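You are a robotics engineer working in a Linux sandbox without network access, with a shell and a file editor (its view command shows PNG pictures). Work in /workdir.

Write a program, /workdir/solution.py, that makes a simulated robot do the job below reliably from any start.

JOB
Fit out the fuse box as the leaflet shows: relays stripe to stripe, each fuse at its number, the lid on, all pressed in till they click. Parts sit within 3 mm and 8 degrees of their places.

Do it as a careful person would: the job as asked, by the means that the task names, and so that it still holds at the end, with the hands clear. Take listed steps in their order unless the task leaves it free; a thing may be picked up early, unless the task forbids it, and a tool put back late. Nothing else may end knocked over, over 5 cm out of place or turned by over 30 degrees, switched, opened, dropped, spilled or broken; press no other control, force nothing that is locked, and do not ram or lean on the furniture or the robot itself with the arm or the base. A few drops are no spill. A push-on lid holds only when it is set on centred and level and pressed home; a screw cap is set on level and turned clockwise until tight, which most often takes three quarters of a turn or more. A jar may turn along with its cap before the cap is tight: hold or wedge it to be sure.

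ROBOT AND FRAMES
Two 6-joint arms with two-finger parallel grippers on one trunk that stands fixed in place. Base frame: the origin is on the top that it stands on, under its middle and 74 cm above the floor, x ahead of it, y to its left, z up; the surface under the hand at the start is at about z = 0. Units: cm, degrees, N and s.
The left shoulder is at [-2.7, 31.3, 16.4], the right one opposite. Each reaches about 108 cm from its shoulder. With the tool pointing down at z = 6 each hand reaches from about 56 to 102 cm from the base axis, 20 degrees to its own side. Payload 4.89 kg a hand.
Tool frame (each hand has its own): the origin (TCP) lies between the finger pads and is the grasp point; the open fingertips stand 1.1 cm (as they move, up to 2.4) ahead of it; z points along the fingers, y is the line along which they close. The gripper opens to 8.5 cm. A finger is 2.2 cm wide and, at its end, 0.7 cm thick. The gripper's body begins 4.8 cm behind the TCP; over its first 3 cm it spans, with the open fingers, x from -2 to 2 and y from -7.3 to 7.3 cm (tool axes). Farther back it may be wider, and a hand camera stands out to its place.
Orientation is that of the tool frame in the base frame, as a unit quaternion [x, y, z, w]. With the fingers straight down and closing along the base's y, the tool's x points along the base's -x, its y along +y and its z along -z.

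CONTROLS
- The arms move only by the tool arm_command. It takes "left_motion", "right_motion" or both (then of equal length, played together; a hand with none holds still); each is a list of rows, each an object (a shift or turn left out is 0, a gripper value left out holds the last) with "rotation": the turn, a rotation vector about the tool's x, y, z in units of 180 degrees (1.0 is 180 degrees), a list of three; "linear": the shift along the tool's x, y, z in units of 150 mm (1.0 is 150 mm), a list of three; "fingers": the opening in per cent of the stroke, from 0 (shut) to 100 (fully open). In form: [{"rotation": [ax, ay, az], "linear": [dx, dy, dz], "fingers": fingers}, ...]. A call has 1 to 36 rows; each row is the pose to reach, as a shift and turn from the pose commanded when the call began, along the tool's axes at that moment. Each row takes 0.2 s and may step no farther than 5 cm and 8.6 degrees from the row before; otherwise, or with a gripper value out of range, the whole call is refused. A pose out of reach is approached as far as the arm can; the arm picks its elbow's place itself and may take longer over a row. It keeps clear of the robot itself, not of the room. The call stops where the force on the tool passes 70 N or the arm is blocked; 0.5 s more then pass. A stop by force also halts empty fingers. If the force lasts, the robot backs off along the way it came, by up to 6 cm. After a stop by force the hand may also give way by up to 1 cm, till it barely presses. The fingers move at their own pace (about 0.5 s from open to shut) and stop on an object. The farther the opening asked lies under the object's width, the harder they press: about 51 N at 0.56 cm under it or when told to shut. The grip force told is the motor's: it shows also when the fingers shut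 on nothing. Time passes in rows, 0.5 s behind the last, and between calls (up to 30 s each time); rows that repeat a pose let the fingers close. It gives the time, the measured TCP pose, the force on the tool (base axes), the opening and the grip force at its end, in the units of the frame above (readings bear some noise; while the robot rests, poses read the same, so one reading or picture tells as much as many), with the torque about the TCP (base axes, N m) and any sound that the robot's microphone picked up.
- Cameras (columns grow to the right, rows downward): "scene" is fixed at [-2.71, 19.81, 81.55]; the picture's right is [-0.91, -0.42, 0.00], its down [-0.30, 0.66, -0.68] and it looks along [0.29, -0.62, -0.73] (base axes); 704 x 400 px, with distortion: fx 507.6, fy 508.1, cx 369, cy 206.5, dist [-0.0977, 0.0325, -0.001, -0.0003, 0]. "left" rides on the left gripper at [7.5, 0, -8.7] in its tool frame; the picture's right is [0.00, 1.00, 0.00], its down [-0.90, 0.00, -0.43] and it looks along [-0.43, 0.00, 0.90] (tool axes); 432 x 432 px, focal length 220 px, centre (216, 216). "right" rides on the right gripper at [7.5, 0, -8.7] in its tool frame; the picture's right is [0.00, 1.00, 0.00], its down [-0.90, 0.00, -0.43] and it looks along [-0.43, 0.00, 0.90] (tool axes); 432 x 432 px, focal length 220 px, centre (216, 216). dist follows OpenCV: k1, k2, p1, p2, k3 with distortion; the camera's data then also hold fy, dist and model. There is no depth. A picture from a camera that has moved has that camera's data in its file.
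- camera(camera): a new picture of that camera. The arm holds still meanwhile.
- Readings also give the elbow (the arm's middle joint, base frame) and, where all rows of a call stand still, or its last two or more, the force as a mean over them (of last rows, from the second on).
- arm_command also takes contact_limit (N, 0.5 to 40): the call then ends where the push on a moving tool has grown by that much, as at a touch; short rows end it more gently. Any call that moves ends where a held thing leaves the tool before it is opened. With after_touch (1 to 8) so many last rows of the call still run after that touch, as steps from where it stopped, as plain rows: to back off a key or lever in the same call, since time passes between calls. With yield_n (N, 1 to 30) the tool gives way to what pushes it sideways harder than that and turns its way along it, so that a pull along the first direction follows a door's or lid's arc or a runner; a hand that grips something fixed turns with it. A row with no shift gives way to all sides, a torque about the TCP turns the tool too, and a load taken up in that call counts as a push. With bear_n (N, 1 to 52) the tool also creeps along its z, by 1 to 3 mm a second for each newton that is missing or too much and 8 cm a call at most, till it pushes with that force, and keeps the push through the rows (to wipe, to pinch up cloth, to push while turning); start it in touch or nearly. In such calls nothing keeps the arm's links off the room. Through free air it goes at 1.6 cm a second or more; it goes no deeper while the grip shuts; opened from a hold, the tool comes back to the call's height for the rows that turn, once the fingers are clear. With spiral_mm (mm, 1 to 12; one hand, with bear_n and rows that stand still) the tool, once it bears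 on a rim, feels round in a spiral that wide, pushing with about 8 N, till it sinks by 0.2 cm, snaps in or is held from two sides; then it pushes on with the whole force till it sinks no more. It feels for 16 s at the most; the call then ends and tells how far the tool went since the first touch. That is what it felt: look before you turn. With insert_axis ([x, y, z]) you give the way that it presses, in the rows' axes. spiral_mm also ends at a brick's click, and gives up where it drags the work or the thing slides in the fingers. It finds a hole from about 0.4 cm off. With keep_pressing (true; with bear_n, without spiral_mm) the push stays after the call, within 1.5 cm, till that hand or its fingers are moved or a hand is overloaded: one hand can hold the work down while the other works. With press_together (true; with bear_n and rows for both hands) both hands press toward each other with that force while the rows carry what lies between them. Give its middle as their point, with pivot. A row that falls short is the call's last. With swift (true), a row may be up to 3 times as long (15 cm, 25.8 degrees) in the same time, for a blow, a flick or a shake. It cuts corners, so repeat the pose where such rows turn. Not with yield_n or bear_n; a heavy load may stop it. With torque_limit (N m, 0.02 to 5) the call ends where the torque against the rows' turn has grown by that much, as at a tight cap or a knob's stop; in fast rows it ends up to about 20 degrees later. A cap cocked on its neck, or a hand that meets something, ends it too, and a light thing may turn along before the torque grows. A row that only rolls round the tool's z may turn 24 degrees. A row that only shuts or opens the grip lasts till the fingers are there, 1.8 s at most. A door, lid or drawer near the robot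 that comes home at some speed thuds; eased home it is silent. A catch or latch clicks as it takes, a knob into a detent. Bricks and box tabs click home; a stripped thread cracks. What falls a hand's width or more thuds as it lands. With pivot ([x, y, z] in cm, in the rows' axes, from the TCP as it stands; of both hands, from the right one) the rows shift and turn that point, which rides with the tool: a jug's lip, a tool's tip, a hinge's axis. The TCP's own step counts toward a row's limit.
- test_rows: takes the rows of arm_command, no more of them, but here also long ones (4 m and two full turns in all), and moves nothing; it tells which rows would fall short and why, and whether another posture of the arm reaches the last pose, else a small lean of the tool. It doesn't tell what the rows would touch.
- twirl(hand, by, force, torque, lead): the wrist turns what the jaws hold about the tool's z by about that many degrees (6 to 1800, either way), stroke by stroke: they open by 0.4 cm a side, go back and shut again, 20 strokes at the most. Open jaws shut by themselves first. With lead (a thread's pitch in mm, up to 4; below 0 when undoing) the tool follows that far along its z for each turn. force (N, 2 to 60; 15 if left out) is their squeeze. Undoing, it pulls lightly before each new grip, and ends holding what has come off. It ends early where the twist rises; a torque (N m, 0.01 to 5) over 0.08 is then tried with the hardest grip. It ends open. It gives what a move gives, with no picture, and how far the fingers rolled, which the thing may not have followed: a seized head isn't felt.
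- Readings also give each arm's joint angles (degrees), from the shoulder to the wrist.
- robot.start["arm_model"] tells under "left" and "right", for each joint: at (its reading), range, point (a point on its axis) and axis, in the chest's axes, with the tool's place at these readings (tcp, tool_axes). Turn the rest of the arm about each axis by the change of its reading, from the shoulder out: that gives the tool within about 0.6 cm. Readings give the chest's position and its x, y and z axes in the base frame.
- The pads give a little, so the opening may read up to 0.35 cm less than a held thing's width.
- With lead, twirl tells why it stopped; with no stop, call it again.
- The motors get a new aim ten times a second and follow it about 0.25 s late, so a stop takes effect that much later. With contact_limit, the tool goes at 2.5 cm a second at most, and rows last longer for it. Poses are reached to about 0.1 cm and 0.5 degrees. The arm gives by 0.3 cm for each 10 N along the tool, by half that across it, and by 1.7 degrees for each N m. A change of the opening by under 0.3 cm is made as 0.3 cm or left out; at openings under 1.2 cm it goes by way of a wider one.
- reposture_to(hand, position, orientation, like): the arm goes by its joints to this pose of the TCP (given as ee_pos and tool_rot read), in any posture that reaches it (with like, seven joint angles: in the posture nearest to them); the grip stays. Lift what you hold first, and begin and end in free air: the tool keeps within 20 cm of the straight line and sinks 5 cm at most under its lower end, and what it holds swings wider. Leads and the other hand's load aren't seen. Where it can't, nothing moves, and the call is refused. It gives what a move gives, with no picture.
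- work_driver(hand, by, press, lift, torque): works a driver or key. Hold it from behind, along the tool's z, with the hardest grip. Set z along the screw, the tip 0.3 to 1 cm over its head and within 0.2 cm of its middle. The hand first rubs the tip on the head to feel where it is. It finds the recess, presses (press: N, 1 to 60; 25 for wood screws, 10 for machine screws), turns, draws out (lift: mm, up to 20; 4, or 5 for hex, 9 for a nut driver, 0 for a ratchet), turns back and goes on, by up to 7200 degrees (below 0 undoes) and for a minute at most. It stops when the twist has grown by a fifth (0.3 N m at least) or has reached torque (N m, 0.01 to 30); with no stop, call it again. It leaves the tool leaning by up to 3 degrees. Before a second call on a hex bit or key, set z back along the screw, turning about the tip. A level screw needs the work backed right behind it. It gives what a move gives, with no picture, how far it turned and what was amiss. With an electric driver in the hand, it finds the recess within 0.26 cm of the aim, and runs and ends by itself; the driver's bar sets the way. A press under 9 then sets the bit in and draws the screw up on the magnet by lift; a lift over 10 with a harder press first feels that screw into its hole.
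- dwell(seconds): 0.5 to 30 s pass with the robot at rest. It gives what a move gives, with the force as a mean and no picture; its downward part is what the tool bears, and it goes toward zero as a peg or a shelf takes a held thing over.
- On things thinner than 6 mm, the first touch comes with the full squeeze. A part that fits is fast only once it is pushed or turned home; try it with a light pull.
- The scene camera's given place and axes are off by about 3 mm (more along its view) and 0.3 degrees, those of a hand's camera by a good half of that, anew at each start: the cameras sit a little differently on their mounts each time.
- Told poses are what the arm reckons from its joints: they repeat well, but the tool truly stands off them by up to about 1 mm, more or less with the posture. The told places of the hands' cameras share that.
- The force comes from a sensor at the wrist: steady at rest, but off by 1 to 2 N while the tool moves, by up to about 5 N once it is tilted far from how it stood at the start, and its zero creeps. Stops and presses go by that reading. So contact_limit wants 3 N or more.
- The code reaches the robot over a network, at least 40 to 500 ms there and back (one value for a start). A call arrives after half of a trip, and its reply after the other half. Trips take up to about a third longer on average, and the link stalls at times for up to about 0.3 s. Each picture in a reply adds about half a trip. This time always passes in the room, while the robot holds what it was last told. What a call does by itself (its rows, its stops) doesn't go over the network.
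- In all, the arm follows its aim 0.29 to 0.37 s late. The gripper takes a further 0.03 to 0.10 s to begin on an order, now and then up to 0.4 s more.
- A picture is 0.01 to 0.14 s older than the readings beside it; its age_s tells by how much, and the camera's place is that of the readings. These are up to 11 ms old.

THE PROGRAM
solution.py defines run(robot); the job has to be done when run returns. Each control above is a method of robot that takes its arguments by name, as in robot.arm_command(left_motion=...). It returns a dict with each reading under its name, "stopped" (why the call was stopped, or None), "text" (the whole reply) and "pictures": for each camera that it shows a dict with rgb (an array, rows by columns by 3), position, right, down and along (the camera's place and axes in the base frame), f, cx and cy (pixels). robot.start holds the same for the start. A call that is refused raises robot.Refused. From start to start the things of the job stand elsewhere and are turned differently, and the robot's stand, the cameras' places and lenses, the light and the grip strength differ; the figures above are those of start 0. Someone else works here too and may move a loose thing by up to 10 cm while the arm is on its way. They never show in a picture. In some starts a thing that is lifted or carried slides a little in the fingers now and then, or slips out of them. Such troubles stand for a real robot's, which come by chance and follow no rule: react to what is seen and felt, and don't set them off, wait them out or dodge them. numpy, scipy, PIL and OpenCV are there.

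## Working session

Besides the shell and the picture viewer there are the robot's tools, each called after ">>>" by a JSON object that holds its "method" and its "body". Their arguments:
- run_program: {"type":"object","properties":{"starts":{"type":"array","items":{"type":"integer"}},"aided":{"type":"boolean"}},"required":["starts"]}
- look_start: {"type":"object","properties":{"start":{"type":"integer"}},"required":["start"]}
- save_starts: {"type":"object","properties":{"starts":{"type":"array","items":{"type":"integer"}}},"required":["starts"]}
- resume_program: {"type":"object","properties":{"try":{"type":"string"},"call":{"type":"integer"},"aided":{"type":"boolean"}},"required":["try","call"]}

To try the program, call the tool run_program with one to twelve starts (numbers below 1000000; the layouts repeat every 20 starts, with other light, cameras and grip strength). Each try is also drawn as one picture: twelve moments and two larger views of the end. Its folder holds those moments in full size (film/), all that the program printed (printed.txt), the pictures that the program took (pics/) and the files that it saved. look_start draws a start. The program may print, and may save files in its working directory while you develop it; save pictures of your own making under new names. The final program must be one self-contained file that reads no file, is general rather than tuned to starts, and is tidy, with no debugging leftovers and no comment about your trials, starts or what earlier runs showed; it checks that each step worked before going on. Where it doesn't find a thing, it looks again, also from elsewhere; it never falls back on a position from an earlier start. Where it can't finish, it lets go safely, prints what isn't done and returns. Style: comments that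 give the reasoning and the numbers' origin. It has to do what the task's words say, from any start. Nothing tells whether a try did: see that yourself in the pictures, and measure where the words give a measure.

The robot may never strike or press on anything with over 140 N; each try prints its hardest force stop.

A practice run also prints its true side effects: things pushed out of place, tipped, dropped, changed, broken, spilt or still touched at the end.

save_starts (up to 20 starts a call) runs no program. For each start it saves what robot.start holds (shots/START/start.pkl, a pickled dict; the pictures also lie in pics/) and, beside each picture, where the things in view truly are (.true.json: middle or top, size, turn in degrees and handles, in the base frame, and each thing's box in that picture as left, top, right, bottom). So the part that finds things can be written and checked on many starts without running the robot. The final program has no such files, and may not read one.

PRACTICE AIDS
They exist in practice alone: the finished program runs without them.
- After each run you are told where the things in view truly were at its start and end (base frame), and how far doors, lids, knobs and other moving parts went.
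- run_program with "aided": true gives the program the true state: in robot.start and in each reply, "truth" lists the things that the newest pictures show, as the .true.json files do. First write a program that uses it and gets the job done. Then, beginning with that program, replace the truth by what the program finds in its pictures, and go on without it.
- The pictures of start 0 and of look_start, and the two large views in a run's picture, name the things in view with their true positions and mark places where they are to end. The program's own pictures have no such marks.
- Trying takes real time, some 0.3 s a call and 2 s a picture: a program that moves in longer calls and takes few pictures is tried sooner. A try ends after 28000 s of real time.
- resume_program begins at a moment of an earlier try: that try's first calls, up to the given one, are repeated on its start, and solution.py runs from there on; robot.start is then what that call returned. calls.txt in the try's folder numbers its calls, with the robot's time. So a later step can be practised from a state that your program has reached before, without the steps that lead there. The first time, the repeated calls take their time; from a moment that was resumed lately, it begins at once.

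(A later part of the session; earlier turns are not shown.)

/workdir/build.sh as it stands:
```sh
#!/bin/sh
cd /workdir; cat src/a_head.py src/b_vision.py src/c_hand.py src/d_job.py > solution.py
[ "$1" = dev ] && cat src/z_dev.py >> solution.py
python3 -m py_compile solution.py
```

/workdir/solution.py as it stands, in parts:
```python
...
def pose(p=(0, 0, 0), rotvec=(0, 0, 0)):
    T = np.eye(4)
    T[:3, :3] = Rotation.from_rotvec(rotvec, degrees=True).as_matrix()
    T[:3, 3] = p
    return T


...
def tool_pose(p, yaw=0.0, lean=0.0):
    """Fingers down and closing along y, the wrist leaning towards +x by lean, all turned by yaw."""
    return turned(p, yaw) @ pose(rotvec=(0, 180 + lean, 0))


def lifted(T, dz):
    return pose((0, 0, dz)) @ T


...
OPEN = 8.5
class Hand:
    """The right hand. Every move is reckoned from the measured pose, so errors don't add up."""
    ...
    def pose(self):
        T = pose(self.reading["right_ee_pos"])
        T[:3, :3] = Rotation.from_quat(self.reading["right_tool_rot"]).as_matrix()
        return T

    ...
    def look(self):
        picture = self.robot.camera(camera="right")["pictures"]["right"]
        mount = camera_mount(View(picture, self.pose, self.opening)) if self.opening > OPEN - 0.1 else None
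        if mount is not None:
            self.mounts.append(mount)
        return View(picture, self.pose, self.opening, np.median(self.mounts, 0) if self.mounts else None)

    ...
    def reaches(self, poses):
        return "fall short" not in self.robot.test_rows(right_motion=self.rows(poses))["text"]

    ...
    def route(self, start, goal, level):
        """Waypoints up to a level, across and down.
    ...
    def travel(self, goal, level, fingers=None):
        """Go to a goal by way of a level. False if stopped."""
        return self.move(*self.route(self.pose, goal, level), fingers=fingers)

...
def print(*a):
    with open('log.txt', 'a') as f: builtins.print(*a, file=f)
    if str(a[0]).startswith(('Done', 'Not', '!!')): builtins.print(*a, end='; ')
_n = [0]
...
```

```bash
cd /workdir && cat src/a_head.py src/b_vision.py
```

```text
"""Fit out the fuse box: three relays, six fuses, then the lid, each pressed in till it clicks.

The right arm does it all and sees with its hand camera. Lengths are in cm, angles in degrees and
forces in N. Poses are 4 x 4 matrices in the base frame.
"""
from dataclasses import dataclass
from itertools import product

import cv2
import numpy as np
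from scipy.optimize import linear_sum_assignment
from scipy.spatial.transform import Rotation


# ---------------------------------------------------------------------------------------- the kit
# These are the kit's own sizes. Where its things stand is found in the pictures.

@dataclass(frozen=True)
class Kind:
    """A kind of part. Its frame lies in the middle of its top, z up; the fingers close along y."""
    length: float    # of the top, along x
    width: float     # of the top, along y
    flank: float     # height of the body under that top
    height: float    # from the top down to the tips of the blades, or to the lid's rim
    stored: float    # the top's height over the table as it waits to be fitted
    seated: float    # the top's height over the panel when it has clicked home
    pinch: float     # how far under the top the pads take it
    gap: float       # opening of the fingers that passes round it, yet between its neighbours
    margin: float    # rim of background that is matched along with it in a picture


RELAY = Kind(length=2.8, width=2.8, flank=2.7, height=3.7, stored=4.4, seated=2.7, pinch=1.0, gap=4.1, margin=0.6)
FUSE = Kind(length=3.0, width=1.0, flank=2.3, height=3.4, stored=4.0, seated=2.3, pinch=0.8, gap=2.0, margin=0.45)
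# The lid is clear, so its dark handle stands for it.
LID = Kind(length=5.8, width=1.55, flank=2.3, height=6.5, stored=6.5, seated=5.8, pinch=0.7, gap=4.5, margin=1.0)

# The box's frame lies in the middle of its panel; x runs from the row of fuses to the row of relays.
PANEL_HEIGHT = 4.3
PANEL_HALF = (5.8, 8.2)
RELAY_PLACES = [(3.55, 5.4 * (1 - k)) for k in range(3)]
FUSE_PLACES = [(-2.15, 2.7 * (2.5 - k)) for k in range(6)]
NUMBER_X = -4.38    # where each slot's number is printed

# The leaflet: relays first, the grey one in the middle, then the fuses, each row from the left.
RELAY_ORDER = ["black relay", "grey relay", "black relay"]
# The colour code of blade fuses as hues: yellow, green, orange, red, blue and brown.
FUSE_HUES = {"20": 54, "30": 139, "40": 22, "50": -1, "60": 215, "70": 23}
# The printed characters as pen strokes on a grid from 0 to 8: pairs of right and up.
STROKES = {"0": "48 17 04 11 40 71 84 77 48", "1": "16 58 50", "2": "06 28 68 86 64 00 80",
           "3": "07 38 77 75 34 83 71 40 01", "4": "60 68 02 82", "5": "78 18 04 45 84 81 40 01",
           "6": "77 48 17 03 11 40 71 83 74 45 03", "7": "08 88 43 30", "V": "08 40 88"}


@dataclass(eq=False)
class Part:
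    """A part as it was seen, or as it is to sit in the box."""
    name: str
    kind: Kind
    frame: np.ndarray
    score: float = 0.0


class Unfinished(Exception):
    """A step can't be done; the text says why."""


# ----------------------------------------------------------------------------------------- frames

def pose(p=(0, 0, 0), rotvec=(0, 0, 0)):
    T = np.eye(4)
    T[:3, :3] = Rotation.from_rotvec(rotvec, degrees=True).as_matrix()
    T[:3, 3] = p
    return T


def turned(p, yaw):
    return pose(p, (0, 0, yaw))


def tool_pose(p, yaw=0.0, lean=0.0):
    """Fingers down and closing along y, the wrist leaning towards +x by lean, all turned by yaw."""
    return turned(p, yaw) @ pose(rotvec=(0, 180 + lean, 0))


def lifted(T, dz):
    return pose((0, 0, dz)) @ T


def at_level(T, z):
    return lifted(T, z - T[2, 3])


def inv(T):
    return np.linalg.inv(T)


def apply(T, points):
    return np.asarray(points, float) @ T[:3, :3].T + T[:3, 3]


def rotvec_of(T):
    return Rotation.from_matrix(T[:3, :3]).as_rotvec(degrees=True)


def yaw_of(T):
    """The turn about the vertical, read from the y axis, which stays level when the tool leans."""
    return np.degrees(np.arctan2(-T[0, 1], T[1, 1]))


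def wrapped(angle):
    return (angle + 180) % 360 - 180


def apart(A, B):
    """Level distance between two frames."""
    return np.linalg.norm(A[:2, 3] - B[:2, 3])


def twist(A, B, kind):
    """The turn between two frames of a part. Only a relay has a front and a back."""
    period = 360 if kind is RELAY else 180
    return (yaw_of(B) - yaw_of(A) + period / 2) % period - period / 2


def ticks(half, step):
    return np.arange(-round(half / step), round(half / step) + 1) * step


def grid(half_x, half_y, step):
    return np.stack(np.broadcast_arrays(ticks(half_x, step)[:, None], ticks(half_y, step), 0.0), -1)


# --------------------------------------------------------------------------------------- pictures

class View:
    """A picture of the hand camera. mount is the camera's place in the tool frame, if it is known."""

    def __init__(self, picture, tool, opening, mount=None):
        self.rgb = cv2.GaussianBlur(picture["rgb"].astype(np.float32), (0, 0), 0.6)
        self.tool, self.opening = tool, opening
        self.axes = np.array([picture[k] for k in ("right", "down", "along")], float).T
        self.position = np.array(picture["position"]) if mount is None else apply(tool, mount)
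        self.f = picture["f"]
        self.centre = np.array([picture["cx"], picture["cy"]]) - 0.5

    def project(self, points):
        p = (points - self.position) @ self.axes
        return self.centre + self.f * p[..., :2] / np.maximum(p[..., 2:], 1e-3)

    def shows(self, points):
        """Whether points lie in the picture and clear of the gripper, which begins at row 235."""
        col, row = np.moveaxis(self.project(points), -1, 0)
        off_middle = abs(col - self.centre[0])
        between = off_middle < self.f * self.opening / 2 / 12    # the fingertips are 12 cm away
        return (off_middle < 205) & (row > 10) & (row < np.where(between, 330, 235))

    def middle(self, z):
        """A level frame at height z, in the middle of the picture's free part (row 150)."""
        ray = self.axes @ (0, (150 - self.centre[1]) / self.f, 1)
        return pose(self.position + ray * (z - self.position[2]) / ray[2])

    def plan(self, frame, half_x, half_y, step):
        """The xy plane of a frame as seen from above: rows run along x, columns along y."""
        q = self.project(apply(frame, grid(half_x, half_y, step))).astype(np.float32)
        return cv2.remap(self.rgb, q, None, cv2.INTER_LINEAR, borderMode=cv2.BORDER_REPLICATE)

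    def colour(self, frame, x, y, half_x, half_y):
        return np.median(self.plan(frame @ pose((x, y, 0)), half_x, half_y, 0.05), (0, 1))


def camera_mount(view):
    """The camera's place in the tool frame, judged by the fully open finger pads.

    The told place errs by about as much as a slot forgives. Each pad shows a light side face at
    x = 1.1, from 4.37 to 4.88 off the middle and back to z = -2.6. Three of its edges border on
    the dark gripper, so the background doesn't matter. None if an edge isn't there.
    """
    edges = []
    for side in (1, -1):
        line = [(1.1, side * y, z) for y, z in ((4.88, -0.6), (4.88, -2.6), (4.37, -2.6), (4.37, 0.8))][::-side]
        edges += [np.linspace(a, b, 12)[1:-1] for a, b in zip(line, line[1:])]
    slopes = [cv2.Sobel(view.rgb.mean(2), cv2.CV_32F, *order) / 8 for order in ((1, 0), (0, 1))]
    error = np.zeros(3)
    for reach, step in ((0.72, 0.06), (0.06, 0.02), (0.02, 0.005)):    # a pixel is about 0.04 cm there
        trials = error + np.array(list(product(ticks(reach, step), repeat=3)))
        q = view.project(apply(view.tool, np.array(edges) + trials[:, None, None]))
        run = q[:, :, -1] - q[:, :, 0]
        flat = q.reshape(len(q), -1, 2).astype(np.float32)
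        dx, dy = (cv2.remap(s, flat, None, cv2.INTER_LINEAR).reshape(q.shape[:3]).mean(2) for s in slopes)
        across = np.maximum(dx * run[..., 1] - dy * run[..., 0], 0) / np.linalg.norm(run, axis=-1)
        best = np.sqrt(across).sum(1).argmax()    # the root keeps one strong edge from outvoting the rest
        error = trials[best]
    return apply(inv(view.tool), view.position) - error if across[best].min() > 2 else None


# ------------------------------------------------------------------------------- matching patterns

def lettering(text, height, x=0.0, y=0.0, yaw=0.0):
    """Pen lines, each with its width, of bold text centred on (x, y). At yaw 0 it reads along +x."""
    pen, pitch = 0.2 * height, 0.78 * height
    lines = []
    for k, character in enumerate(text):
        unit = np.array([(int(a), int(b), 4) for a, b in STROKES[character].split()]) / 8 - 0.5
        line = unit * (0.68 * height - pen, height - pen, 0) + ((k - (len(text) - 1) / 2) * pitch, 0, 0)
        lines.append((apply(turned((x, y, 0), yaw), line)[:, :2], pen))
    return lines


def rectangle(length, width, x=0.0, y=0.0):
    """A rectangle as a closed line."""
    return np.array([(-1, -1), (-1, 1), (1, 1), (1, -1), (-1, -1)]) * (length / 2, width / 2) + (x, y)


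def paint(half, step, lines=(), shapes=(), blur=0.07):
    """Draw pen lines and the convex hulls of shapes as View.plan would show them."""
    fine = 4
    points = grid(*half, step)
    canvas = np.zeros((len(points) * fine, points.shape[1] * fine), np.uint8)

    def pixels(p):
        return np.round((p - points[0, 0, :2]) / step * fine + fine // 2).astype(np.int32)[:, ::-1]

    for line, pen in lines:
        cv2.polylines(canvas, [pixels(line)], False, 1, max(1, round(pen / step * fine)))
    for shape in shapes:
        cv2.fillConvexPoly(canvas, cv2.convexHull(pixels(shape)), 1)
    blurred = cv2.GaussianBlur(canvas.astype(np.float32), (0, 0), blur / step * fine)
    return blurred[fine // 2::fine, fine // 2::fine]


def matches(view, around, reach, yaws, areas, step, count=1):
    """The best places of a pattern in the plane of a frame, within reach of it, as (score, frame).

    The pattern is a list of painted areas, each of a colour of its own. The score, from 0 to 1, is
    the share of the picture's variance that they explain, so light and colour cast don't change
    it. Three grey levels of noise are added to that variance to keep blank patches out.
    """
    rows, cols = areas[0].shape
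    basis, weights, _ = np.linalg.svd(np.array([(a - a.mean()).ravel() for a in areas]).T, full_matrices=False)
    units = (basis.T[weights > 0.01 * weights[0]] / np.sqrt(rows * cols)).astype(np.float32)
    points = grid(reach, reach, step)
    half = points[-1, -1, :2] + np.array([rows // 2, cols // 2]) * step
    found = []
    for yaw in yaws:
        frame = around @ turned((0, 0, 0), yaw)
        plan = view.plan(frame, *half, step)
        explained = sum(cv2.filter2D(plan, -1, unit.reshape(rows, cols)) ** 2 for unit in units)
        variance = cv2.blur(plan * plan, (cols, rows)) - cv2.blur(plan, (cols, rows)) ** 2
        score = (explained.sum(-1) / (variance + 3 ** 2).sum(-1))[rows // 2:-(rows // 2), cols // 2:-(cols // 2)]
        if count > 1:
            score *= view.shows(apply(frame, points))
        peaks = np.flatnonzero(score == cv2.dilate(score, np.ones((7, 7))))
        for peak in peaks[np.argsort(-score.flat[peaks])[:count]]:
            found.append((float(score.flat[peak]), frame @ pose(points.reshape(-1, 3)[peak])))
    best = []
    for score, frame in sorted(found, key=lambda match: -match[0]):
        if len(best) < count and all(apart(frame, other) > 1.5 for _, other in best):
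            best.append((score, frame))
    return best


# ------------------------------------------------------------------------------------ the empty box

def panel_marks(step, blur):
    """The panel's white outlines and stripes, and the dark holes of the fuses' slots."""
    half = (5.3, 7.7)
    outlines = [(rectangle(3.15, 1.15, *p), 0.1) for p in FUSE_PLACES]
    outlines += [(rectangle(3.15, 3.15, *p), 0.1) for p in RELAY_PLACES]
    outlines += [line for _, y in FUSE_PLACES for line in lettering("60", 0.86, NUMBER_X, y, -90)]
    stripes = [rectangle(0.46, 2.66, x - 1.94, y) for x, y in RELAY_PLACES]
    holes = [rectangle(1.05, 0.38, x + side, y) for x, y in FUSE_PLACES for side in (-0.8, 0.8)]
    return [paint(half, step, outlines, stripes, blur), paint(half, step, shapes=holes, blur=blur)]


def box_at(view, frame):
    """The frame of the box whose panel lies about at frame, or None. Its size tells its level."""
    for step, reach, yaws, levels in ((0.1, 0.8, ticks(3, 1), ticks(0.9, 0.3)),
                                      (0.04, 0.16, ticks(0.5, 0.25), ticks(0.16, 0.08))):
        marks = panel_marks(step, 0.07)
        score, frame = max((matches(view, lifted(frame, dz), reach, yaws, marks, step)[0] for dz in levels),
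                           key=lambda match: match[0])
    return frame if score > 0.3 else None


def find_box(view):
    rough = matches(view, view.middle(PANEL_HEIGHT), 20, np.arange(0, 360, 5), panel_marks(0.2, 0.15), 0.2, count=2)
    return box_at(view, rough[0][1])


def read_numbers(view, box):
    """The numbers at the six slots, from the left, or None if one of them isn't plain."""
    numbers = list(FUSE_HUES)
    prints = [[paint((0.5, 0.7), 0.04, lettering(number, 0.86, yaw=-90))] for number in numbers]
    scores = np.array([[matches(view, box @ pose((NUMBER_X, y, 0)), 0.12, [0], pattern, 0.04)[0][0]
                        for pattern in prints] for _, y in FUSE_PLACES])
    slots, best = linear_sum_assignment(-scores)    # each number is there once
    return [numbers[k] for k in best] if scores[slots, best].min() > 0.5 else None


# ---------------------------------------------------------------------------------------- the parts

RELAY_TEXT_X, RELAY_STRIPE_X = 0.35, -0.9


def relay_text(x):
    return lettering("12", 0.65, x, 0.42, -90) + lettering("V", 0.7, x, -0.6, -90)


def ink(kind, name, half, step):
    """The print on a part's top: a fuse's number, or a relay's stripe and its "12 V"."""
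    if kind is FUSE:
        return paint(half, step, lettering(name[-2:], 0.7))
    return paint(half, step, relay_text(RELAY_TEXT_X), [rectangle(0.56, 2.45, RELAY_STRIPE_X)])


def looks(kind, name, step, eye=None):
    """The areas of a part that differ in colour: its top, its print and, seen from eye, its flanks."""
    half = (kind.length / 2 + kind.margin, kind.width / 2 + kind.margin)
    top = rectangle(kind.length, kind.width)
    areas = [paint(half, step, shapes=[top])]
    if kind is not LID:
        areas.append(ink(kind, name, half, step))
    if eye is not None:
        foot = top + (eye[:2] - top) * kind.flank / (eye[2] + kind.flank)
        areas.append(paint(half, step, shapes=[np.vstack([top, foot])]))
    return areas


def read_print(view, kind, name, frame, turns):
    """How well a part's print fits near frame, turned by one of turns, and the frame that it gives."""
    pattern = ink(kind, name, (kind.length / 2 - 0.2, kind.width / 2 - 0.15), 0.05)
    return matches(view, frame, 0.5, np.add.outer(turns, ticks(10, 5)).ravel(), [pattern], 0.05)[0]


def fit_looks(view, kind, name, frame):
    """Fit the whole look of a part, first roughly and then finely."""
    for step, reach, yaws in ((0.08, kind.margin, ticks(9, 3)), (0.03, 0.12, ticks(2, 1))):
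        areas = looks(kind, name, step, apply(inv(frame), view.position))
        score, frame = matches(view, frame, reach, yaws, areas, step)[0]
    return Part(name, kind, frame, score)


def hue(rgb):
    return np.degrees(np.arctan2(np.sqrt(3) * (rgb[1] - rgb[2]), 2 * rgb[0] - rgb[1] - rgb[2]))


def saturation(rgb):
    return np.ptp(rgb) / (max(rgb) + 1)


def fuse_at(view, frame):
    """The fuse whose top lies about at frame, or None.

    Glare pales a colour but leaves its hue. That narrows it to one number, or for orange and brown
    to two. The print then has to fit: a real one scores 0.65 or more, the grain of wood about 0.5.
    """
    body = (view.colour(frame, 1.0, 0, 0.2, 0.2) + view.colour(frame, -1.0, 0, 0.2, 0.2)) / 2
    names = [f"fuse {number}" for number, colour in FUSE_HUES.items()
             if saturation(body) > 0.2 and abs(wrapped(hue(body) - colour)) < 17]
    legible, frame, name = max(((*read_print(view, FUSE, name, frame, (0, 180)), name) for name in names),
                               key=lambda reading: reading[0], default=(0, frame, None))
    if legible < 0.57:
        return None
    fuse = fit_looks(view, FUSE, name, frame)
    return fuse if fuse.score > 0.45 else None


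def relay_at(view, frame):
    """The relay whose top lies about at frame, or None.

    Any bright edge may pass for the stripe, so the text has to fit too. Bright light washes the
    grey relay's text out, but its outline then makes up for that. The black top is up to half as
    bright as the stripe, the grey one at least two thirds.
    """
    legible, frame = read_print(view, RELAY, "relay", frame, (0, 90, 180, 270))
    if legible < 0.2 or saturation(view.colour(frame, 1.0, 0, 0.15, 1.0)) > 0.35:
        return None
    relay = fit_looks(view, RELAY, "relay", frame)
    text = paint((0.6, 1.15), 0.05, relay_text(0))
    legible, _ = matches(view, relay.frame @ pose((RELAY_TEXT_X, 0, 0)), 0.15, [0], [text], 0.05)[0]
    body, stripe = (view.colour(relay.frame, x, 0, 0.15, 1.0).mean() for x in (1.0, RELAY_STRIPE_X))
    relay.name = "black relay" if body < 0.6 * stripe else "grey relay"
    return relay if relay.score + legible > 1.1 else None


def lid_at(view, frame):
    """The lid whose handle lies about at frame, or None.

    Shadows are as dark as the handle, but only it has a sharp edge on all four sides: within 3 mm
    the log of the brightness drops by 0.4 or more, against 0.2 at a shadow's ends.
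    """
    lid = fit_looks(view, LID, "lid", frame)
    edges = []
    for half, across in (((4.6, 0.4), 1), ((2.0, 2.2), 0)):
        profile = np.log(view.plan(lid.frame, *half, 0.05).mean((across, 2)) + 1)
        steps = profile[6:] - profile[:-6]
        edges += [-steps[:len(steps) // 2].min(), steps[len(steps) // 2:].max()]
    ends = apply(lid.frame, [(side * LID.length / 2, 0, 0) for side in (1, -1)])
    grey = saturation(view.colour(lid.frame, 0, 0, 2.2, 0.5)) < 0.38
    return lid if lid.score > 0.4 and min(edges) > 0.27 and grey and view.shows(ends).all() else None


PART_AT = {FUSE: fuse_at, RELAY: relay_at, LID: lid_at}


def find_parts(view, kind, level):
    """All parts of a kind in a picture whose tops lie at a level, best first."""
    step = kind.margin / 3.2
    yaws = np.arange(0, 360 if kind is RELAY else 180, 15)
    rough = matches(view, view.middle(level), 22, yaws, looks(kind, "00", step), step, count=12)
    parts = [PART_AT[kind](view, frame) for score, frame in rough if score > 0.35]
    return sorted(filter(None, parts), key=lambda part: -part.score)
```

```bash
cd /workdir && cat src/c_hand.py src/d_job.py src/z_dev.py
```

```text
# ----------------------------------------------------------------------------------------- the hand

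OPEN = 8.5


class Hand:
    """The right hand. Every move is reckoned from the measured pose, so errors don't add up."""

    def __init__(self, robot):
        self.robot, self.reading = robot, robot.start
        self.mounts = []    # the camera's place in the tool frame, from each picture of the open fingers
        self.column = np.array(robot.start["arm_model"]["right"]["point"][0][:2])    # the arm's first axis

    @property
    def pose(self):
        T = pose(self.reading["right_ee_pos"])
        T[:3, :3] = Rotation.from_quat(self.reading["right_tool_rot"]).as_matrix()
        return T

    @property
    def opening(self):
        return self.reading["right_width"]

    def holds(self, kind):
        """The pads give, so the opening may read 0.35 cm under the width."""
        return -0.35 < self.opening - kind.width < 0.25

    def look(self):
        picture = self.robot.camera(camera="right")["pictures"]["right"]
        mount = camera_mount(View(picture, self.pose, self.opening)) if self.opening > OPEN - 0.1 else None
        if mount is not None:
            self.mounts.append(mount)
        return View(picture, self.pose, self.opening, np.median(self.mounts, 0) if self.mounts else None)

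    def rows(self, poses, fingers=None):
        steps = [inv(self.pose) @ T for T in poses]
        grip = {} if fingers is None else {"fingers": fingers / OPEN * 100}
        return [{"linear": (D[:3, 3] / 15).tolist(), "rotation": (rotvec_of(D) / 180).tolist(), **grip} for D in steps]

    def command(self, rows, **options):
        self.reading = self.robot.arm_command(right_motion=rows, **options)

    def reaches(self, poses):
        return "fall short" not in self.robot.test_rows(right_motion=self.rows(poses))["text"]

    def move(self, *goals, step=4.0, fingers=None, **options):
        """Go straight from goal to goal, in rows of step and 8 degrees at most. False if stopped."""
        poses, start = [], self.pose
        for goal in goals:
            shift, turn = (inv(start) @ goal)[:3, 3], rotvec_of(inv(start) @ goal)
            n = int(np.ceil(max(np.linalg.norm(shift) / step, np.linalg.norm(turn) / 8, 1)))
            poses += [start @ pose(shift * k / n, turn * k / n) for k in range(1, n + 1)]
            start = goal
        while poses:
            # A call takes 36 rows. The last one repeats its pose, so that the lagging arm catches up.
            call, poses = poses[:35], poses[35:]
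            self.command(self.rows(call + call[-1:], fingers), **options)
            if self.reading["stopped"] or np.linalg.norm((self.pose - call[-1])[:3, 3]) > 0.8:
                return False
        return True

    def rise(self, height):
        """Slowly and straight up, so that blades slide out of their slits without jamming."""
        return self.move(lifted(self.pose, height), step=height / 3)

    def grip(self, opening):
        self.command([{"fingers": opening / OPEN * 100}] * 2)

    def route(self, start, goal, level):
        """Waypoints up to a level, across and down.

        The wrist would meet the arm's own column on a chord close by it, so longer ways bend out
        to 28 cm from it, and the tool has its new bearing by then.
        """
        up, over = (at_level(T, max(T[2, 3], level)) for T in (start, goal))
        way = [up, over, goal]
        if apart(start, goal) > 8:
            via = (up[:3, 3] + over[:3, 3]) / 2
            radial = via[:2] - self.column
            via[:2] = self.column + radial * max(1, 28 / np.linalg.norm(radial))
            way.insert(1, pose(via - over[:3, 3]) @ over)
        return way

    def travel(self, goal, level, fingers=None):
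        """Go to a goal by way of a level. False if stopped."""
        return self.move(*self.route(self.pose, goal, level), fingers=fingers)

    def bear(self, force, rows, **options):
        """Bear straight down for so many rows of 0.2 s. True if something clicked."""
        down = self.pose[:3, :3].T @ (0, 0, -1)
        self.command([{"linear": [0, 0, 0]}] * rows, bear_n=force, insert_axis=down.tolist(), **options)
        return "snap" in self.reading.get("heard", "")

    def push(self, force):
        """Push down and ease off again, or the hand would spring ahead as it opens. True if it clicked."""
        clicked = self.bear(force, 18)
        return self.bear(2, 8) or clicked


# ------------------------------------------------------------------------------------------ the job

# Views of the table within the right arm's reach. The first three, ahead and to both sides, show
# all of it. The others are for a second look: from in between and nearer, then from high up.
LOOKOUTS = [tool_pose(p, 0, 12) for p in ((33, -45, 22), (28, -22, 20), (28, -68, 24),
                                          (31, -33, 17), (31, -57, 17), (24, -78, 20), (22, -12, 24),
                                          (44, -18, 34), (44, -45, 36), (44, -72, 34))]
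# Heights over a grip for a close look. Glare or a finger that spoils one view has moved in the next.
CLOSE_LOOKS = (4.5, 8.0, 12.0)


class Job:
    def __init__(self, robot):
        self.hand = Hand(robot)
        self.box = None
        self.seen = []    # parts that wait to be fitted
        self.fitted = []

    @property
    def table(self):
        return self.box[2, 3] - PANEL_HEIGHT

    def clear_level(self, depth=2.4):
        """The tool's level at which what hangs depth under it clears the seated relays by 2.5 cm."""
        return self.box[2, 3] + RELAY.seated + 2.5 + depth

    # ---- looking

    def views(self, lookouts):
        """Go to each of the lookouts that is in reach, and look."""
        for lookout in lookouts:
            level = max(lookout[2, 3], 20)
            if self.hand.reaches(self.hand.route(self.hand.pose, lookout, level)):
                self.hand.travel(lookout, level, fingers=OPEN)
                yield self.hand.look()

    def measure_box(self, view):
        """If a picture shows the box, measure it from close above and return the slots' numbers."""
        rough = find_box(view)
        if rough is None:
            return None
        for close in self.views([rough @ tool_pose((2, 0, height), 0, 10) for height in (7, 10)]):
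            box = box_at(close, rough)
            numbers = read_numbers(close, box) if box is not None and self.hand.mounts else None
            if numbers:
                self.box = box
                return numbers
        return None

    def survey(self):
        """Find the box and the parts round it. Returns the slots' numbers."""
        views, numbers = [], None
        for view in self.views(LOOKOUTS):
            views.append(view)
            numbers = numbers or self.measure_box(view)
            if numbers and len(views) >= 3:
                for view, kind in product(views, PART_AT):
                    self.note_parts(view, kind)
                return numbers
        raise Unfinished("no fuse box with readable numbers was found")

    def note_parts(self, view, kind):
        """Remember the parts of a kind that a picture shows outside the box, each from its best view."""
        for part in find_parts(view, kind, self.table + kind.stored):
            in_box = (abs((inv(self.box) @ part.frame)[:2, 3]) < np.add(PANEL_HALF, 1)).all()
            known = [other for other in self.seen if other.kind is kind and apart(other.frame, part.frame) < 1.5]
            if not in_box and all(part.score > other.score for other in known):
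                self.seen = [other for other in self.seen if other not in known] + [part]

    def locate(self, place):
        """The clearest of the parts seen that belong at a place. If there is none, search for it."""
        nearest_first = sorted(LOOKOUTS[:3], key=lambda lookout: apart(lookout, self.hand.pose))
        views = self.views(nearest_first + LOOKOUTS[3:])
        while not (fitting := [part for part in self.seen if part.name == place.name]):
            view = next(views, None)
            if view is None:
                raise Unfinished(f"no {place.name} was found standing ready")
            self.note_parts(view, place.kind)
        part = max(fitting, key=lambda part: part.score)
        self.seen.remove(part)
        return part

    # ---- picking up

    def plan_grip(self, part, place):
        """The tool's pose in the part's frame, and the place's frame, such that both are in reach.

        Near the arm's column the wrist has to lean outwards. It leans about the line along which
        the fingers close, so the pads stay flat on the part. Fuses and the lid fit both ways round.
        """
        kind, hand = part.kind, self.hand
        leans = (0, 10, 25) if kind is LID else (10, 25, 38, 48)
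        options = []
        for lean, flip, turn in product(leans, (0, 180), (0,) if kind is RELAY else (0, 180)):
            # The pads are taken to bear 1.5 cm ahead of the tool's origin.
            grip = tool_pose((0, 0, -kind.pinch), flip, lean) @ pose((0, 0, -1.5))
            seat = place.frame @ turned((0, 0, 0), turn)
            yaws = np.array([yaw_of(part.frame @ grip), yaw_of(seat @ grip)])
            options.append((abs(yaws).sum() + abs(yaws[0] - yaws[1]) + 2 * lean, grip, seat))
        for _, grip, seat in sorted(options, key=lambda option: option[0]):
            take, put = lifted(part.frame @ grip, -0.3), lifted(seat @ grip, -0.3)
            level = self.clear_level(kind.height + grip[2, 3])
            if hand.reaches(hand.route(hand.pose, take, self.clear_level()) + hand.route(take, put, level)):
                return grip, seat
        raise Unfinished(f"the {part.name} is out of reach")

    def look_closely(self, part, grip):
        """The part as seen from above its grip, or None if it has been moved away."""
        kind = part.kind
        for height in CLOSE_LOOKS:
            self.hand.travel(lifted(part.frame @ grip, height), self.clear_level(), fingers=kind.gap)
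            view = self.hand.look()
            found = PART_AT[kind](view, part.frame)
            if found and found.name == part.name:
                found.frame = turned(found.frame[:3, 3], yaw_of(part.frame) + twist(part.frame, found.frame, kind))
                return found
        return None

    def pick(self, place):
        """Take a part for a place. Returns its frame, the tool's pose in it and the place's frame."""
        hand = self.hand
        for _ in range(5):
            part = self.locate(place)
            grip, seat = self.plan_grip(part, place)
            part = self.look_closely(part, grip)
            if part is None:
                continue
            take = part.frame @ grip
            if hand.move(lifted(take, 3.5), lifted(take, 2.5), take, step=1.5, contact_limit=8):
                hand.grip(0)
                if hand.holds(part.kind):
                    # Shutting centres the part and squares it; along the pads it is where it was seen.
                    grip[[0, 2], 3] = (inv(part.frame) @ hand.pose)[[0, 2], 3]
                    return part.frame, grip, seat
                hand.grip(part.kind.gap)
            hand.rise(4.5)
        raise Unfinished(f"the {place.name} couldn't be gripped")

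    # ---- putting in

    def insert(self, kind, seated):
        """From above its place, press the held part in till it clicks. seated is the tool's pose then."""
        hand = self.hand
        # The blades go in by 1.1 cm; the rest is for a part that has slid down in the fingers.
        hover = lifted(seated, 2.8)
        for spiral in (4, 6, 9):
            hand.move(lifted(hover, 0.3), hover, step=1.0, contact_limit=8)
            if not hand.holds(kind):
                return False
            if hand.push(45) or hand.bear(45, 3, spiral_mm=spiral) or hand.push(52):
                return True
            hand.rise(2.8)    # it may have gone in askew and jammed
        return False

    def sits_at(self, view, place):
        """Whether a picture shows a part within 3 mm and 8 degrees of its place."""
        kind = place.kind
        if kind is LID:
            lid = lid_at(view, place.frame)
            score, frame = (lid.score, lid.frame) if lid else (0, place.frame)
        else:
            score, frame = read_print(view, kind, place.name, place.frame, (0,) if kind is RELAY else (0, 180))
        return score > 0.45 and apart(frame, place.frame) < 0.3 and abs(twist(frame, place.frame, kind)) < 8

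    def fit(self, place):
        hand, kind = self.hand, place.kind
        for _ in range(4):
            origin, grip, seat = self.pick(place)
            hand.rise(2)
            if hand.holds(kind):
                hand.travel(lifted(seat @ grip, 5 if kind is LID else 3.5), self.clear_level(kind.height + grip[2, 3]))
            if hand.holds(kind) and self.insert(kind, seat @ grip):
                break
            if hand.holds(kind):
                raise Unfinished(f"the {place.name} didn't click in")
            print("!! slipped", place.name)
        else:
            raise Unfinished(f"the {place.name} keeps slipping out of the fingers")
        hand.grip(kind.gap)
        seated = hand.pose
        for height in CLOSE_LOOKS:
            hand.move(lifted(seated, height), step=2)
            if self.sits_at(hand.look(), place):
                self.fitted.append(place)
                return
        raise Unfinished(f"the {place.name} isn't seen in its place")

    def work(self):
        numbers = self.survey()
        places = [Part(name, RELAY, self.box @ pose((*p, RELAY.seated))) for name, p in zip(RELAY_ORDER, RELAY_PLACES)]
        places += [Part(f"fuse {n}", FUSE, self.box @ pose((*p, FUSE.seated))) for n, p in zip(numbers, FUSE_PLACES)]
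        places.append(Part("lid", LID, self.box @ turned((0, 0, LID.seated), 90)))
        for place in places:
            self.fit(place)


def run(robot):
    job = Job(robot)
    try:
        job.work()
        print("Done: three relays, six fuses and the lid have clicked in.")
    except Unfinished as why:
        print("Not done:", why)
        job.hand.move(at_level(job.hand.pose, 18)); job.hand.look()
    job.hand.move(at_level(job.hand.pose, 24))


# ---- dev only
import builtins, pickle, time
np.set_printoptions(precision=2, suppress=True, linewidth=200)
def print(*a):
    with open('log.txt', 'a') as f: builtins.print(*a, file=f)
    if str(a[0]).startswith(('Done', 'Not', '!!')): builtins.print(*a, end='; ')
_n = [0]
def wrap(owner, name, after=None, before=None):
    f = getattr(owner, name) if owner else globals()[name]
    def g(*a, **k):
        if before: before(*a, **k)
        r = f(*a, **k)
        if after: after(r, *a, **k)
        return r
    setattr(owner, name, g) if owner else globals().__setitem__(name, g)
def sh(p): return p and f"{p.name}({p.frame[0,3]:.2f},{p.frame[1,3]:.2f},{p.frame[2,3]:.1f},{yaw_of(p.frame):.1f}|{p.score:.2f})"
_vi = View.__init__
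def vi(self, picture, *a): _vi(self, picture, *a); self.picture = picture
View.__init__ = vi
def saved(v, self):
    _n[0] += 1
    o = dict(pictures={'right': v.picture}, reading={k: x for k, x in self.reading.items() if k not in ('truth', 'pictures')}, cam=np.median(self.mounts, 0) if self.mounts else None)
    pickle.dump(o, open(f'v{_n[0]:02d}.pkl', 'wb')); cv2.imwrite(f'v{_n[0]:02d}.png', v.picture['rgb'][..., ::-1])
    print(f'  look v{_n[0]:02d}', self.pose[:3, 3], self.mounts[-1] if self.mounts and self.opening > 8.4 else '')
wrap(Hand, 'look', saved)
_command = Hand.command
def command(self, rows, **o):
    goal = self.pose @ pose(np.array(rows[-1].get('linear', (0, 0, 0))) * 15)
    _command(self, rows, **o); r = self.reading
    extra = {k.replace('the right tool went since the first touch', 'went'): v for k, v in r.items() if not k.startswith(('left', 'right', 'chest', 'head', 'stopped')) and k not in ('text', 'truth', 'pictures', 'clock')}
    print(f'  {r["clock"]:.0f}s n{len(rows)}', self.pose[:3, 3], 'err', (self.pose - goal)[:3, 3], 'F', r['right_ft_force'], 'w', r['right_width'], list(o)[:1] or '', extra or '', 'STOP ' + r['stopped'][29:130] if r['stopped'] else '')
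Hand.command = command
wrap(Hand, 'reaches', lambda r, *a: r or print('  out of reach'))
wrap(Hand, 'push', lambda r, *a: r or print('!! no click', a[1]))
wrap(Job, 'fit', before=lambda self, place: print('==', place.name))
wrap(Job, 'plan_grip', lambda r, self, part, place: print('  plan', sh(part), 'lean', round(np.degrees(np.arccos(-r[0][2, 2]))), 'yaws', round(yaw_of(part.frame @ r[0])), round(yaw_of(r[1] @ r[0]))))
wrap(Job, 'look_closely', lambda r, self, part, *a: print('  close', sh(r)) if r else print('!! gone', part.name))
wrap(Job, 'survey', lambda r, self: print('survey', r, self.box[:3, 3], round(yaw_of(self.box), 2), [sh(p) for p in self.seen]))
wrap(Job, 'sits_at', lambda r, self, v, place: r or print('!! not seen seated', place.name))
```

```bash
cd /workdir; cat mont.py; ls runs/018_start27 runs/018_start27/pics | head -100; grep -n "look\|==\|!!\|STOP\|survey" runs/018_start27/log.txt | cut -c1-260
```

```text
import sys,cv2,numpy as np
# usage: mont.py out scale cols files...
out=sys.argv[1];sc=float(sys.argv[2]);cols=int(sys.argv[3])
ims=[]
for f in sys.argv[4:]:
    im=cv2.resize(cv2.imread(f),None,fx=sc,fy=sc,interpolation=cv2.INTER_CUBIC)
    cv2.putText(im,'/'.join(f.split('/')[-3:])[-40:],(3,14),0,.45,(0,255,255),1); ims.append(im)
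h=max(i.shape[0] for i in ims);w=max(i.shape[1] for i in ims)
ims=[cv2.copyMakeBorder(i,0,h-i.shape[0],0,w-i.shape[1],0) for i in ims]
while len(ims)%cols: ims.append(np.zeros_like(ims[0]))
cv2.imwrite(out,np.vstack([np.hstack(ims[i:i+cols]) for i in range(0,len(ims),cols)]))
runs/018_start27:
calls.txt
film
film.png
log.txt
pics
printed.txt
solution.py
v01.pkl
v01.png
v02.pkl
v02.png
v03.pkl
v03.png
v04.pkl
v04.png
v05.pkl
v05.png
v06.pkl
v06.png
v07.pkl
v07.png
v08.pkl
v08.png
v09.pkl
v09.png
v10.pkl
v10.png
v11.pkl
v11.png
v12.pkl
v12.png
v13.pkl
v13.png
v14.pkl
v14.png
v15.pkl
v15.png
v16.pkl
v16.png
v17.pkl
v17.png

runs/018_start27/pics:
000_left.json
000_left.png
000_right.json
000_right.png
000_scene.json
000_scene.png
003_right.json
003_right.png
007_right.json
007_right.png
011_right.json
011_right.png
014_right.json
014_right.png
018_right.json
018_right.png
032_right.json
032_right.png
035_right.json
035_right.png
039_right.json
039_right.png
043_right.json
043_right.png
047_right.json
047_right.png
051_right.json
051_right.png
055_right.json
055_right.png
060_right.json
060_right.png
063_right.json
063_right.png
067_right.json
067_right.png
071_right.json
071_right.png
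074_right.json
074_right.png
2:  look v01 [ 32.93 -44.94  21.99] [ 7.3  -0.01 -8.67]
4:  look v02 [ 32.05 -45.04  11.27] [ 7.32 -0.03 -8.67]
6:  look v03 [ 27.89 -22.09  20.02] [ 7.3  -0.02 -8.64]
8:  look v04 [ 28.04 -67.96  23.92] [ 7.3  -0.01 -8.66]
9:survey ['40', '20', '60', '30', '70', '50'] [ 30.01 -44.98   4.3 ] -0.0 ['fuse 40(23.25,-27.35,4.0,-179.0|0.83)', 'black relay(14.56,-62.41,4.4,-0.0|0.85)', 'fuse 60(23.17,-22.46,4.0,-1.0|0.82)', 'fuse 50(23.19,-17.68,4.0,-0.0|0.82)', 'fuse 30(17.00,-22.46,4
10:== black relay
13:  look v05 [ 14.85 -62.39   9.33] 
24:  look v06 [ 33.78 -39.57  11.98] 
25:== grey relay
27:  look v07 [ 32.96 -45.02  22.  ] [ 7.3  -0.01 -8.62]
29:  look v08 [ 28.01 -21.95  20.09] [ 7.3  -0.02 -8.63]
31:  look v09 [ 27.88 -68.01  23.93] [ 7.3  -0.   -8.63]
33:  look v10 [ 31.14 -33.07  16.99] [ 7.3  -0.03 -8.63]
35:  look v11 [ 31.08 -56.99  16.92] [ 7.3  -0.01 -8.63]
37:  look v12 [ 23.96 -78.03  20.07] [ 7.3  -0.01 -8.63]
39:  look v13 [ 22.14 -11.98  23.94] [ 7.29 -0.02 -8.63]
40:  108s n11 [ 38.26 -16.23  33.92] err [-5.74  1.77 -0.08] F [-0.7, -1.3, 0.6] w 8.53  {'stops so far': '1, the hardest at 91 N'} STOP : the force on the tool passed its limit at 91 N (the readings are from after the stop) (hand on the 
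41:  look v14 [ 38.26 -16.23  33.92] [ 7.29 -0.02 -8.63]
43:  look v15 [ 43.3  -45.14  35.7 ] [ 7.31 -0.02 -8.63]
45:  look v16 [ 44.09 -71.96  34.01] [ 7.3  -0.02 -8.63]
48:  look v17 [ 44.02 -71.94  18.1 ] [ 7.29 -0.03 -8.62]
```

```bash
cd /workdir && python3 mont.py /tmp/a.png 1 4 runs/018_start25/v04.png runs/018_start27/v04.png runs/018_start31/v04.png runs/018_start23/v04.png runs/018_start25/v05.png runs/018_start27/v05.png runs/018_start31/v05.png runs/018_start23/v05.png; cat src/x_exp.py
```

```text
def run(robot):
    robot.start.setdefault("arm_model", {"right": {"point": [[6, -42, 0]]}})
    hand = Hand(robot)
    def show(tag):
        r = hand.reading; print(tag, r['clock'], hand.pose[:3, 3].round(2), rotvec_of(hand.pose).round(1), r['right_ft_force'], r['right_width'], r.get('heard'), (r['stopped'] or '')[:150], [l for l in r['text'].split('\n') if not l.startswith(('left', 'right_', 'chest', 'head', 'clock', 'right j', 'heard', 'stopped'))])
    show('start')
    down = hand.pose[:3, :3].T @ (0, 0, -1)
    try:
        hand.command([{"linear": [0, 0, 0]}] * 20, bear_n=45, insert_axis=down.tolist())
    except robot.Refused as e:
        print('refused', e)
        hand.command([{"linear": [0, 0, 0]}] * 20, bear_n=45)
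    show('push')
    hand.reading = robot.dwell(seconds=0.5); show('dwell')
```

View /tmp/a.png

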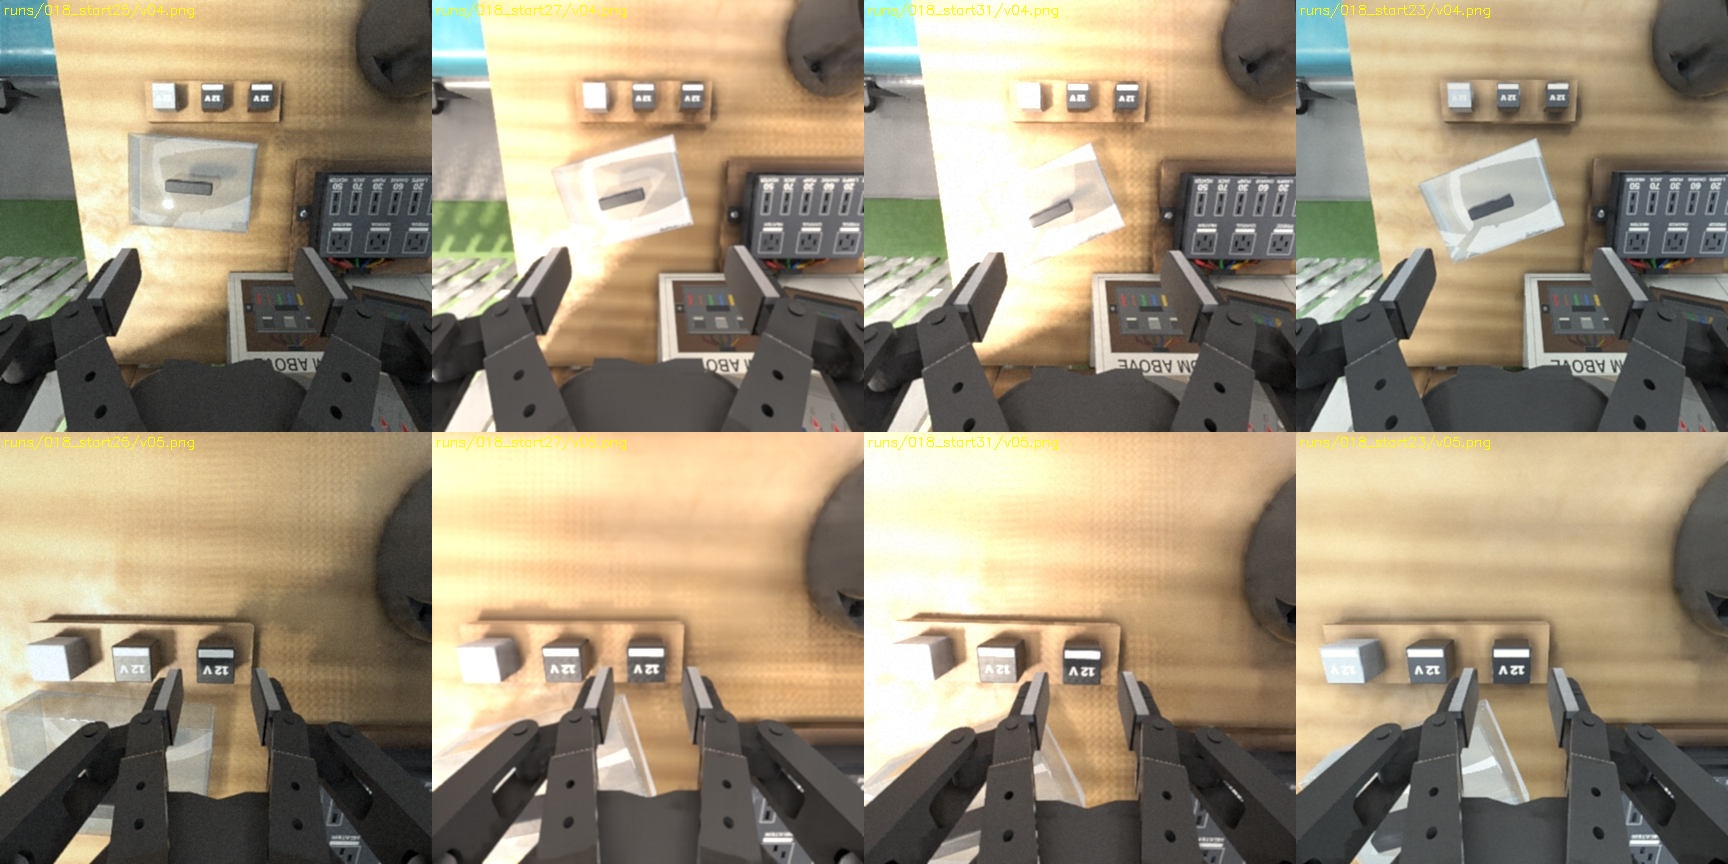

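```bash
cd /workdir && cat > src/x_exp.py <<'EOF'
def run(robot):
    hand = Hand(robot)
    def at(T, level=20, fingers=OPEN):
        ok = hand.reaches(hand.route(hand.pose, T, level))
        if ok: hand.travel(T, level, fingers=fingers)
        return ok
    def snap(tag):
        v = hand.look(); print('##', _n[0], tag, round(float(v.rgb.mean()), 1), round(float((v.rgb.min(2) > 245).mean()), 3))
    at(tool_pose((33, -45, 22), 0, 12)); snap('box')
    at(tool_pose((28, -68, 24), 0, 12)); snap('look0'); snap('look1')
    robot.dwell(seconds=3); snap('look2')
    grip = tool_pose((0, 0, -1.0), 0, 10) @ pose((0, 0, -1.5))
    rel = pose((14.5, -74.5, 4.4))
    for h in (12, 8, 4.5, 2):
        at(lifted(rel @ grip, h), 9, 4.1 if h < 12 else OPEN); snap(f'close{h}')
    for lean in (-10, 25, 40):
        grip = tool_pose((0, 0, -1.0), 0, lean) @ pose((0, 0, -1.5))
        if at(lifted(rel @ grip, 4.5), 9, 4.1): snap(f'lean{lean}')
    for yaw in (-90, -45, 45):
        grip = tool_pose((0, 0, -1.0), yaw, 10) @ pose((0, 0, -1.5))
        if at(lifted(rel @ grip, 6), 12, 4.1): snap(f'yaw{yaw}')
EOF
./build.sh dev && cat src/x_exp.py >> solution.py
```

```text
(no output)
```

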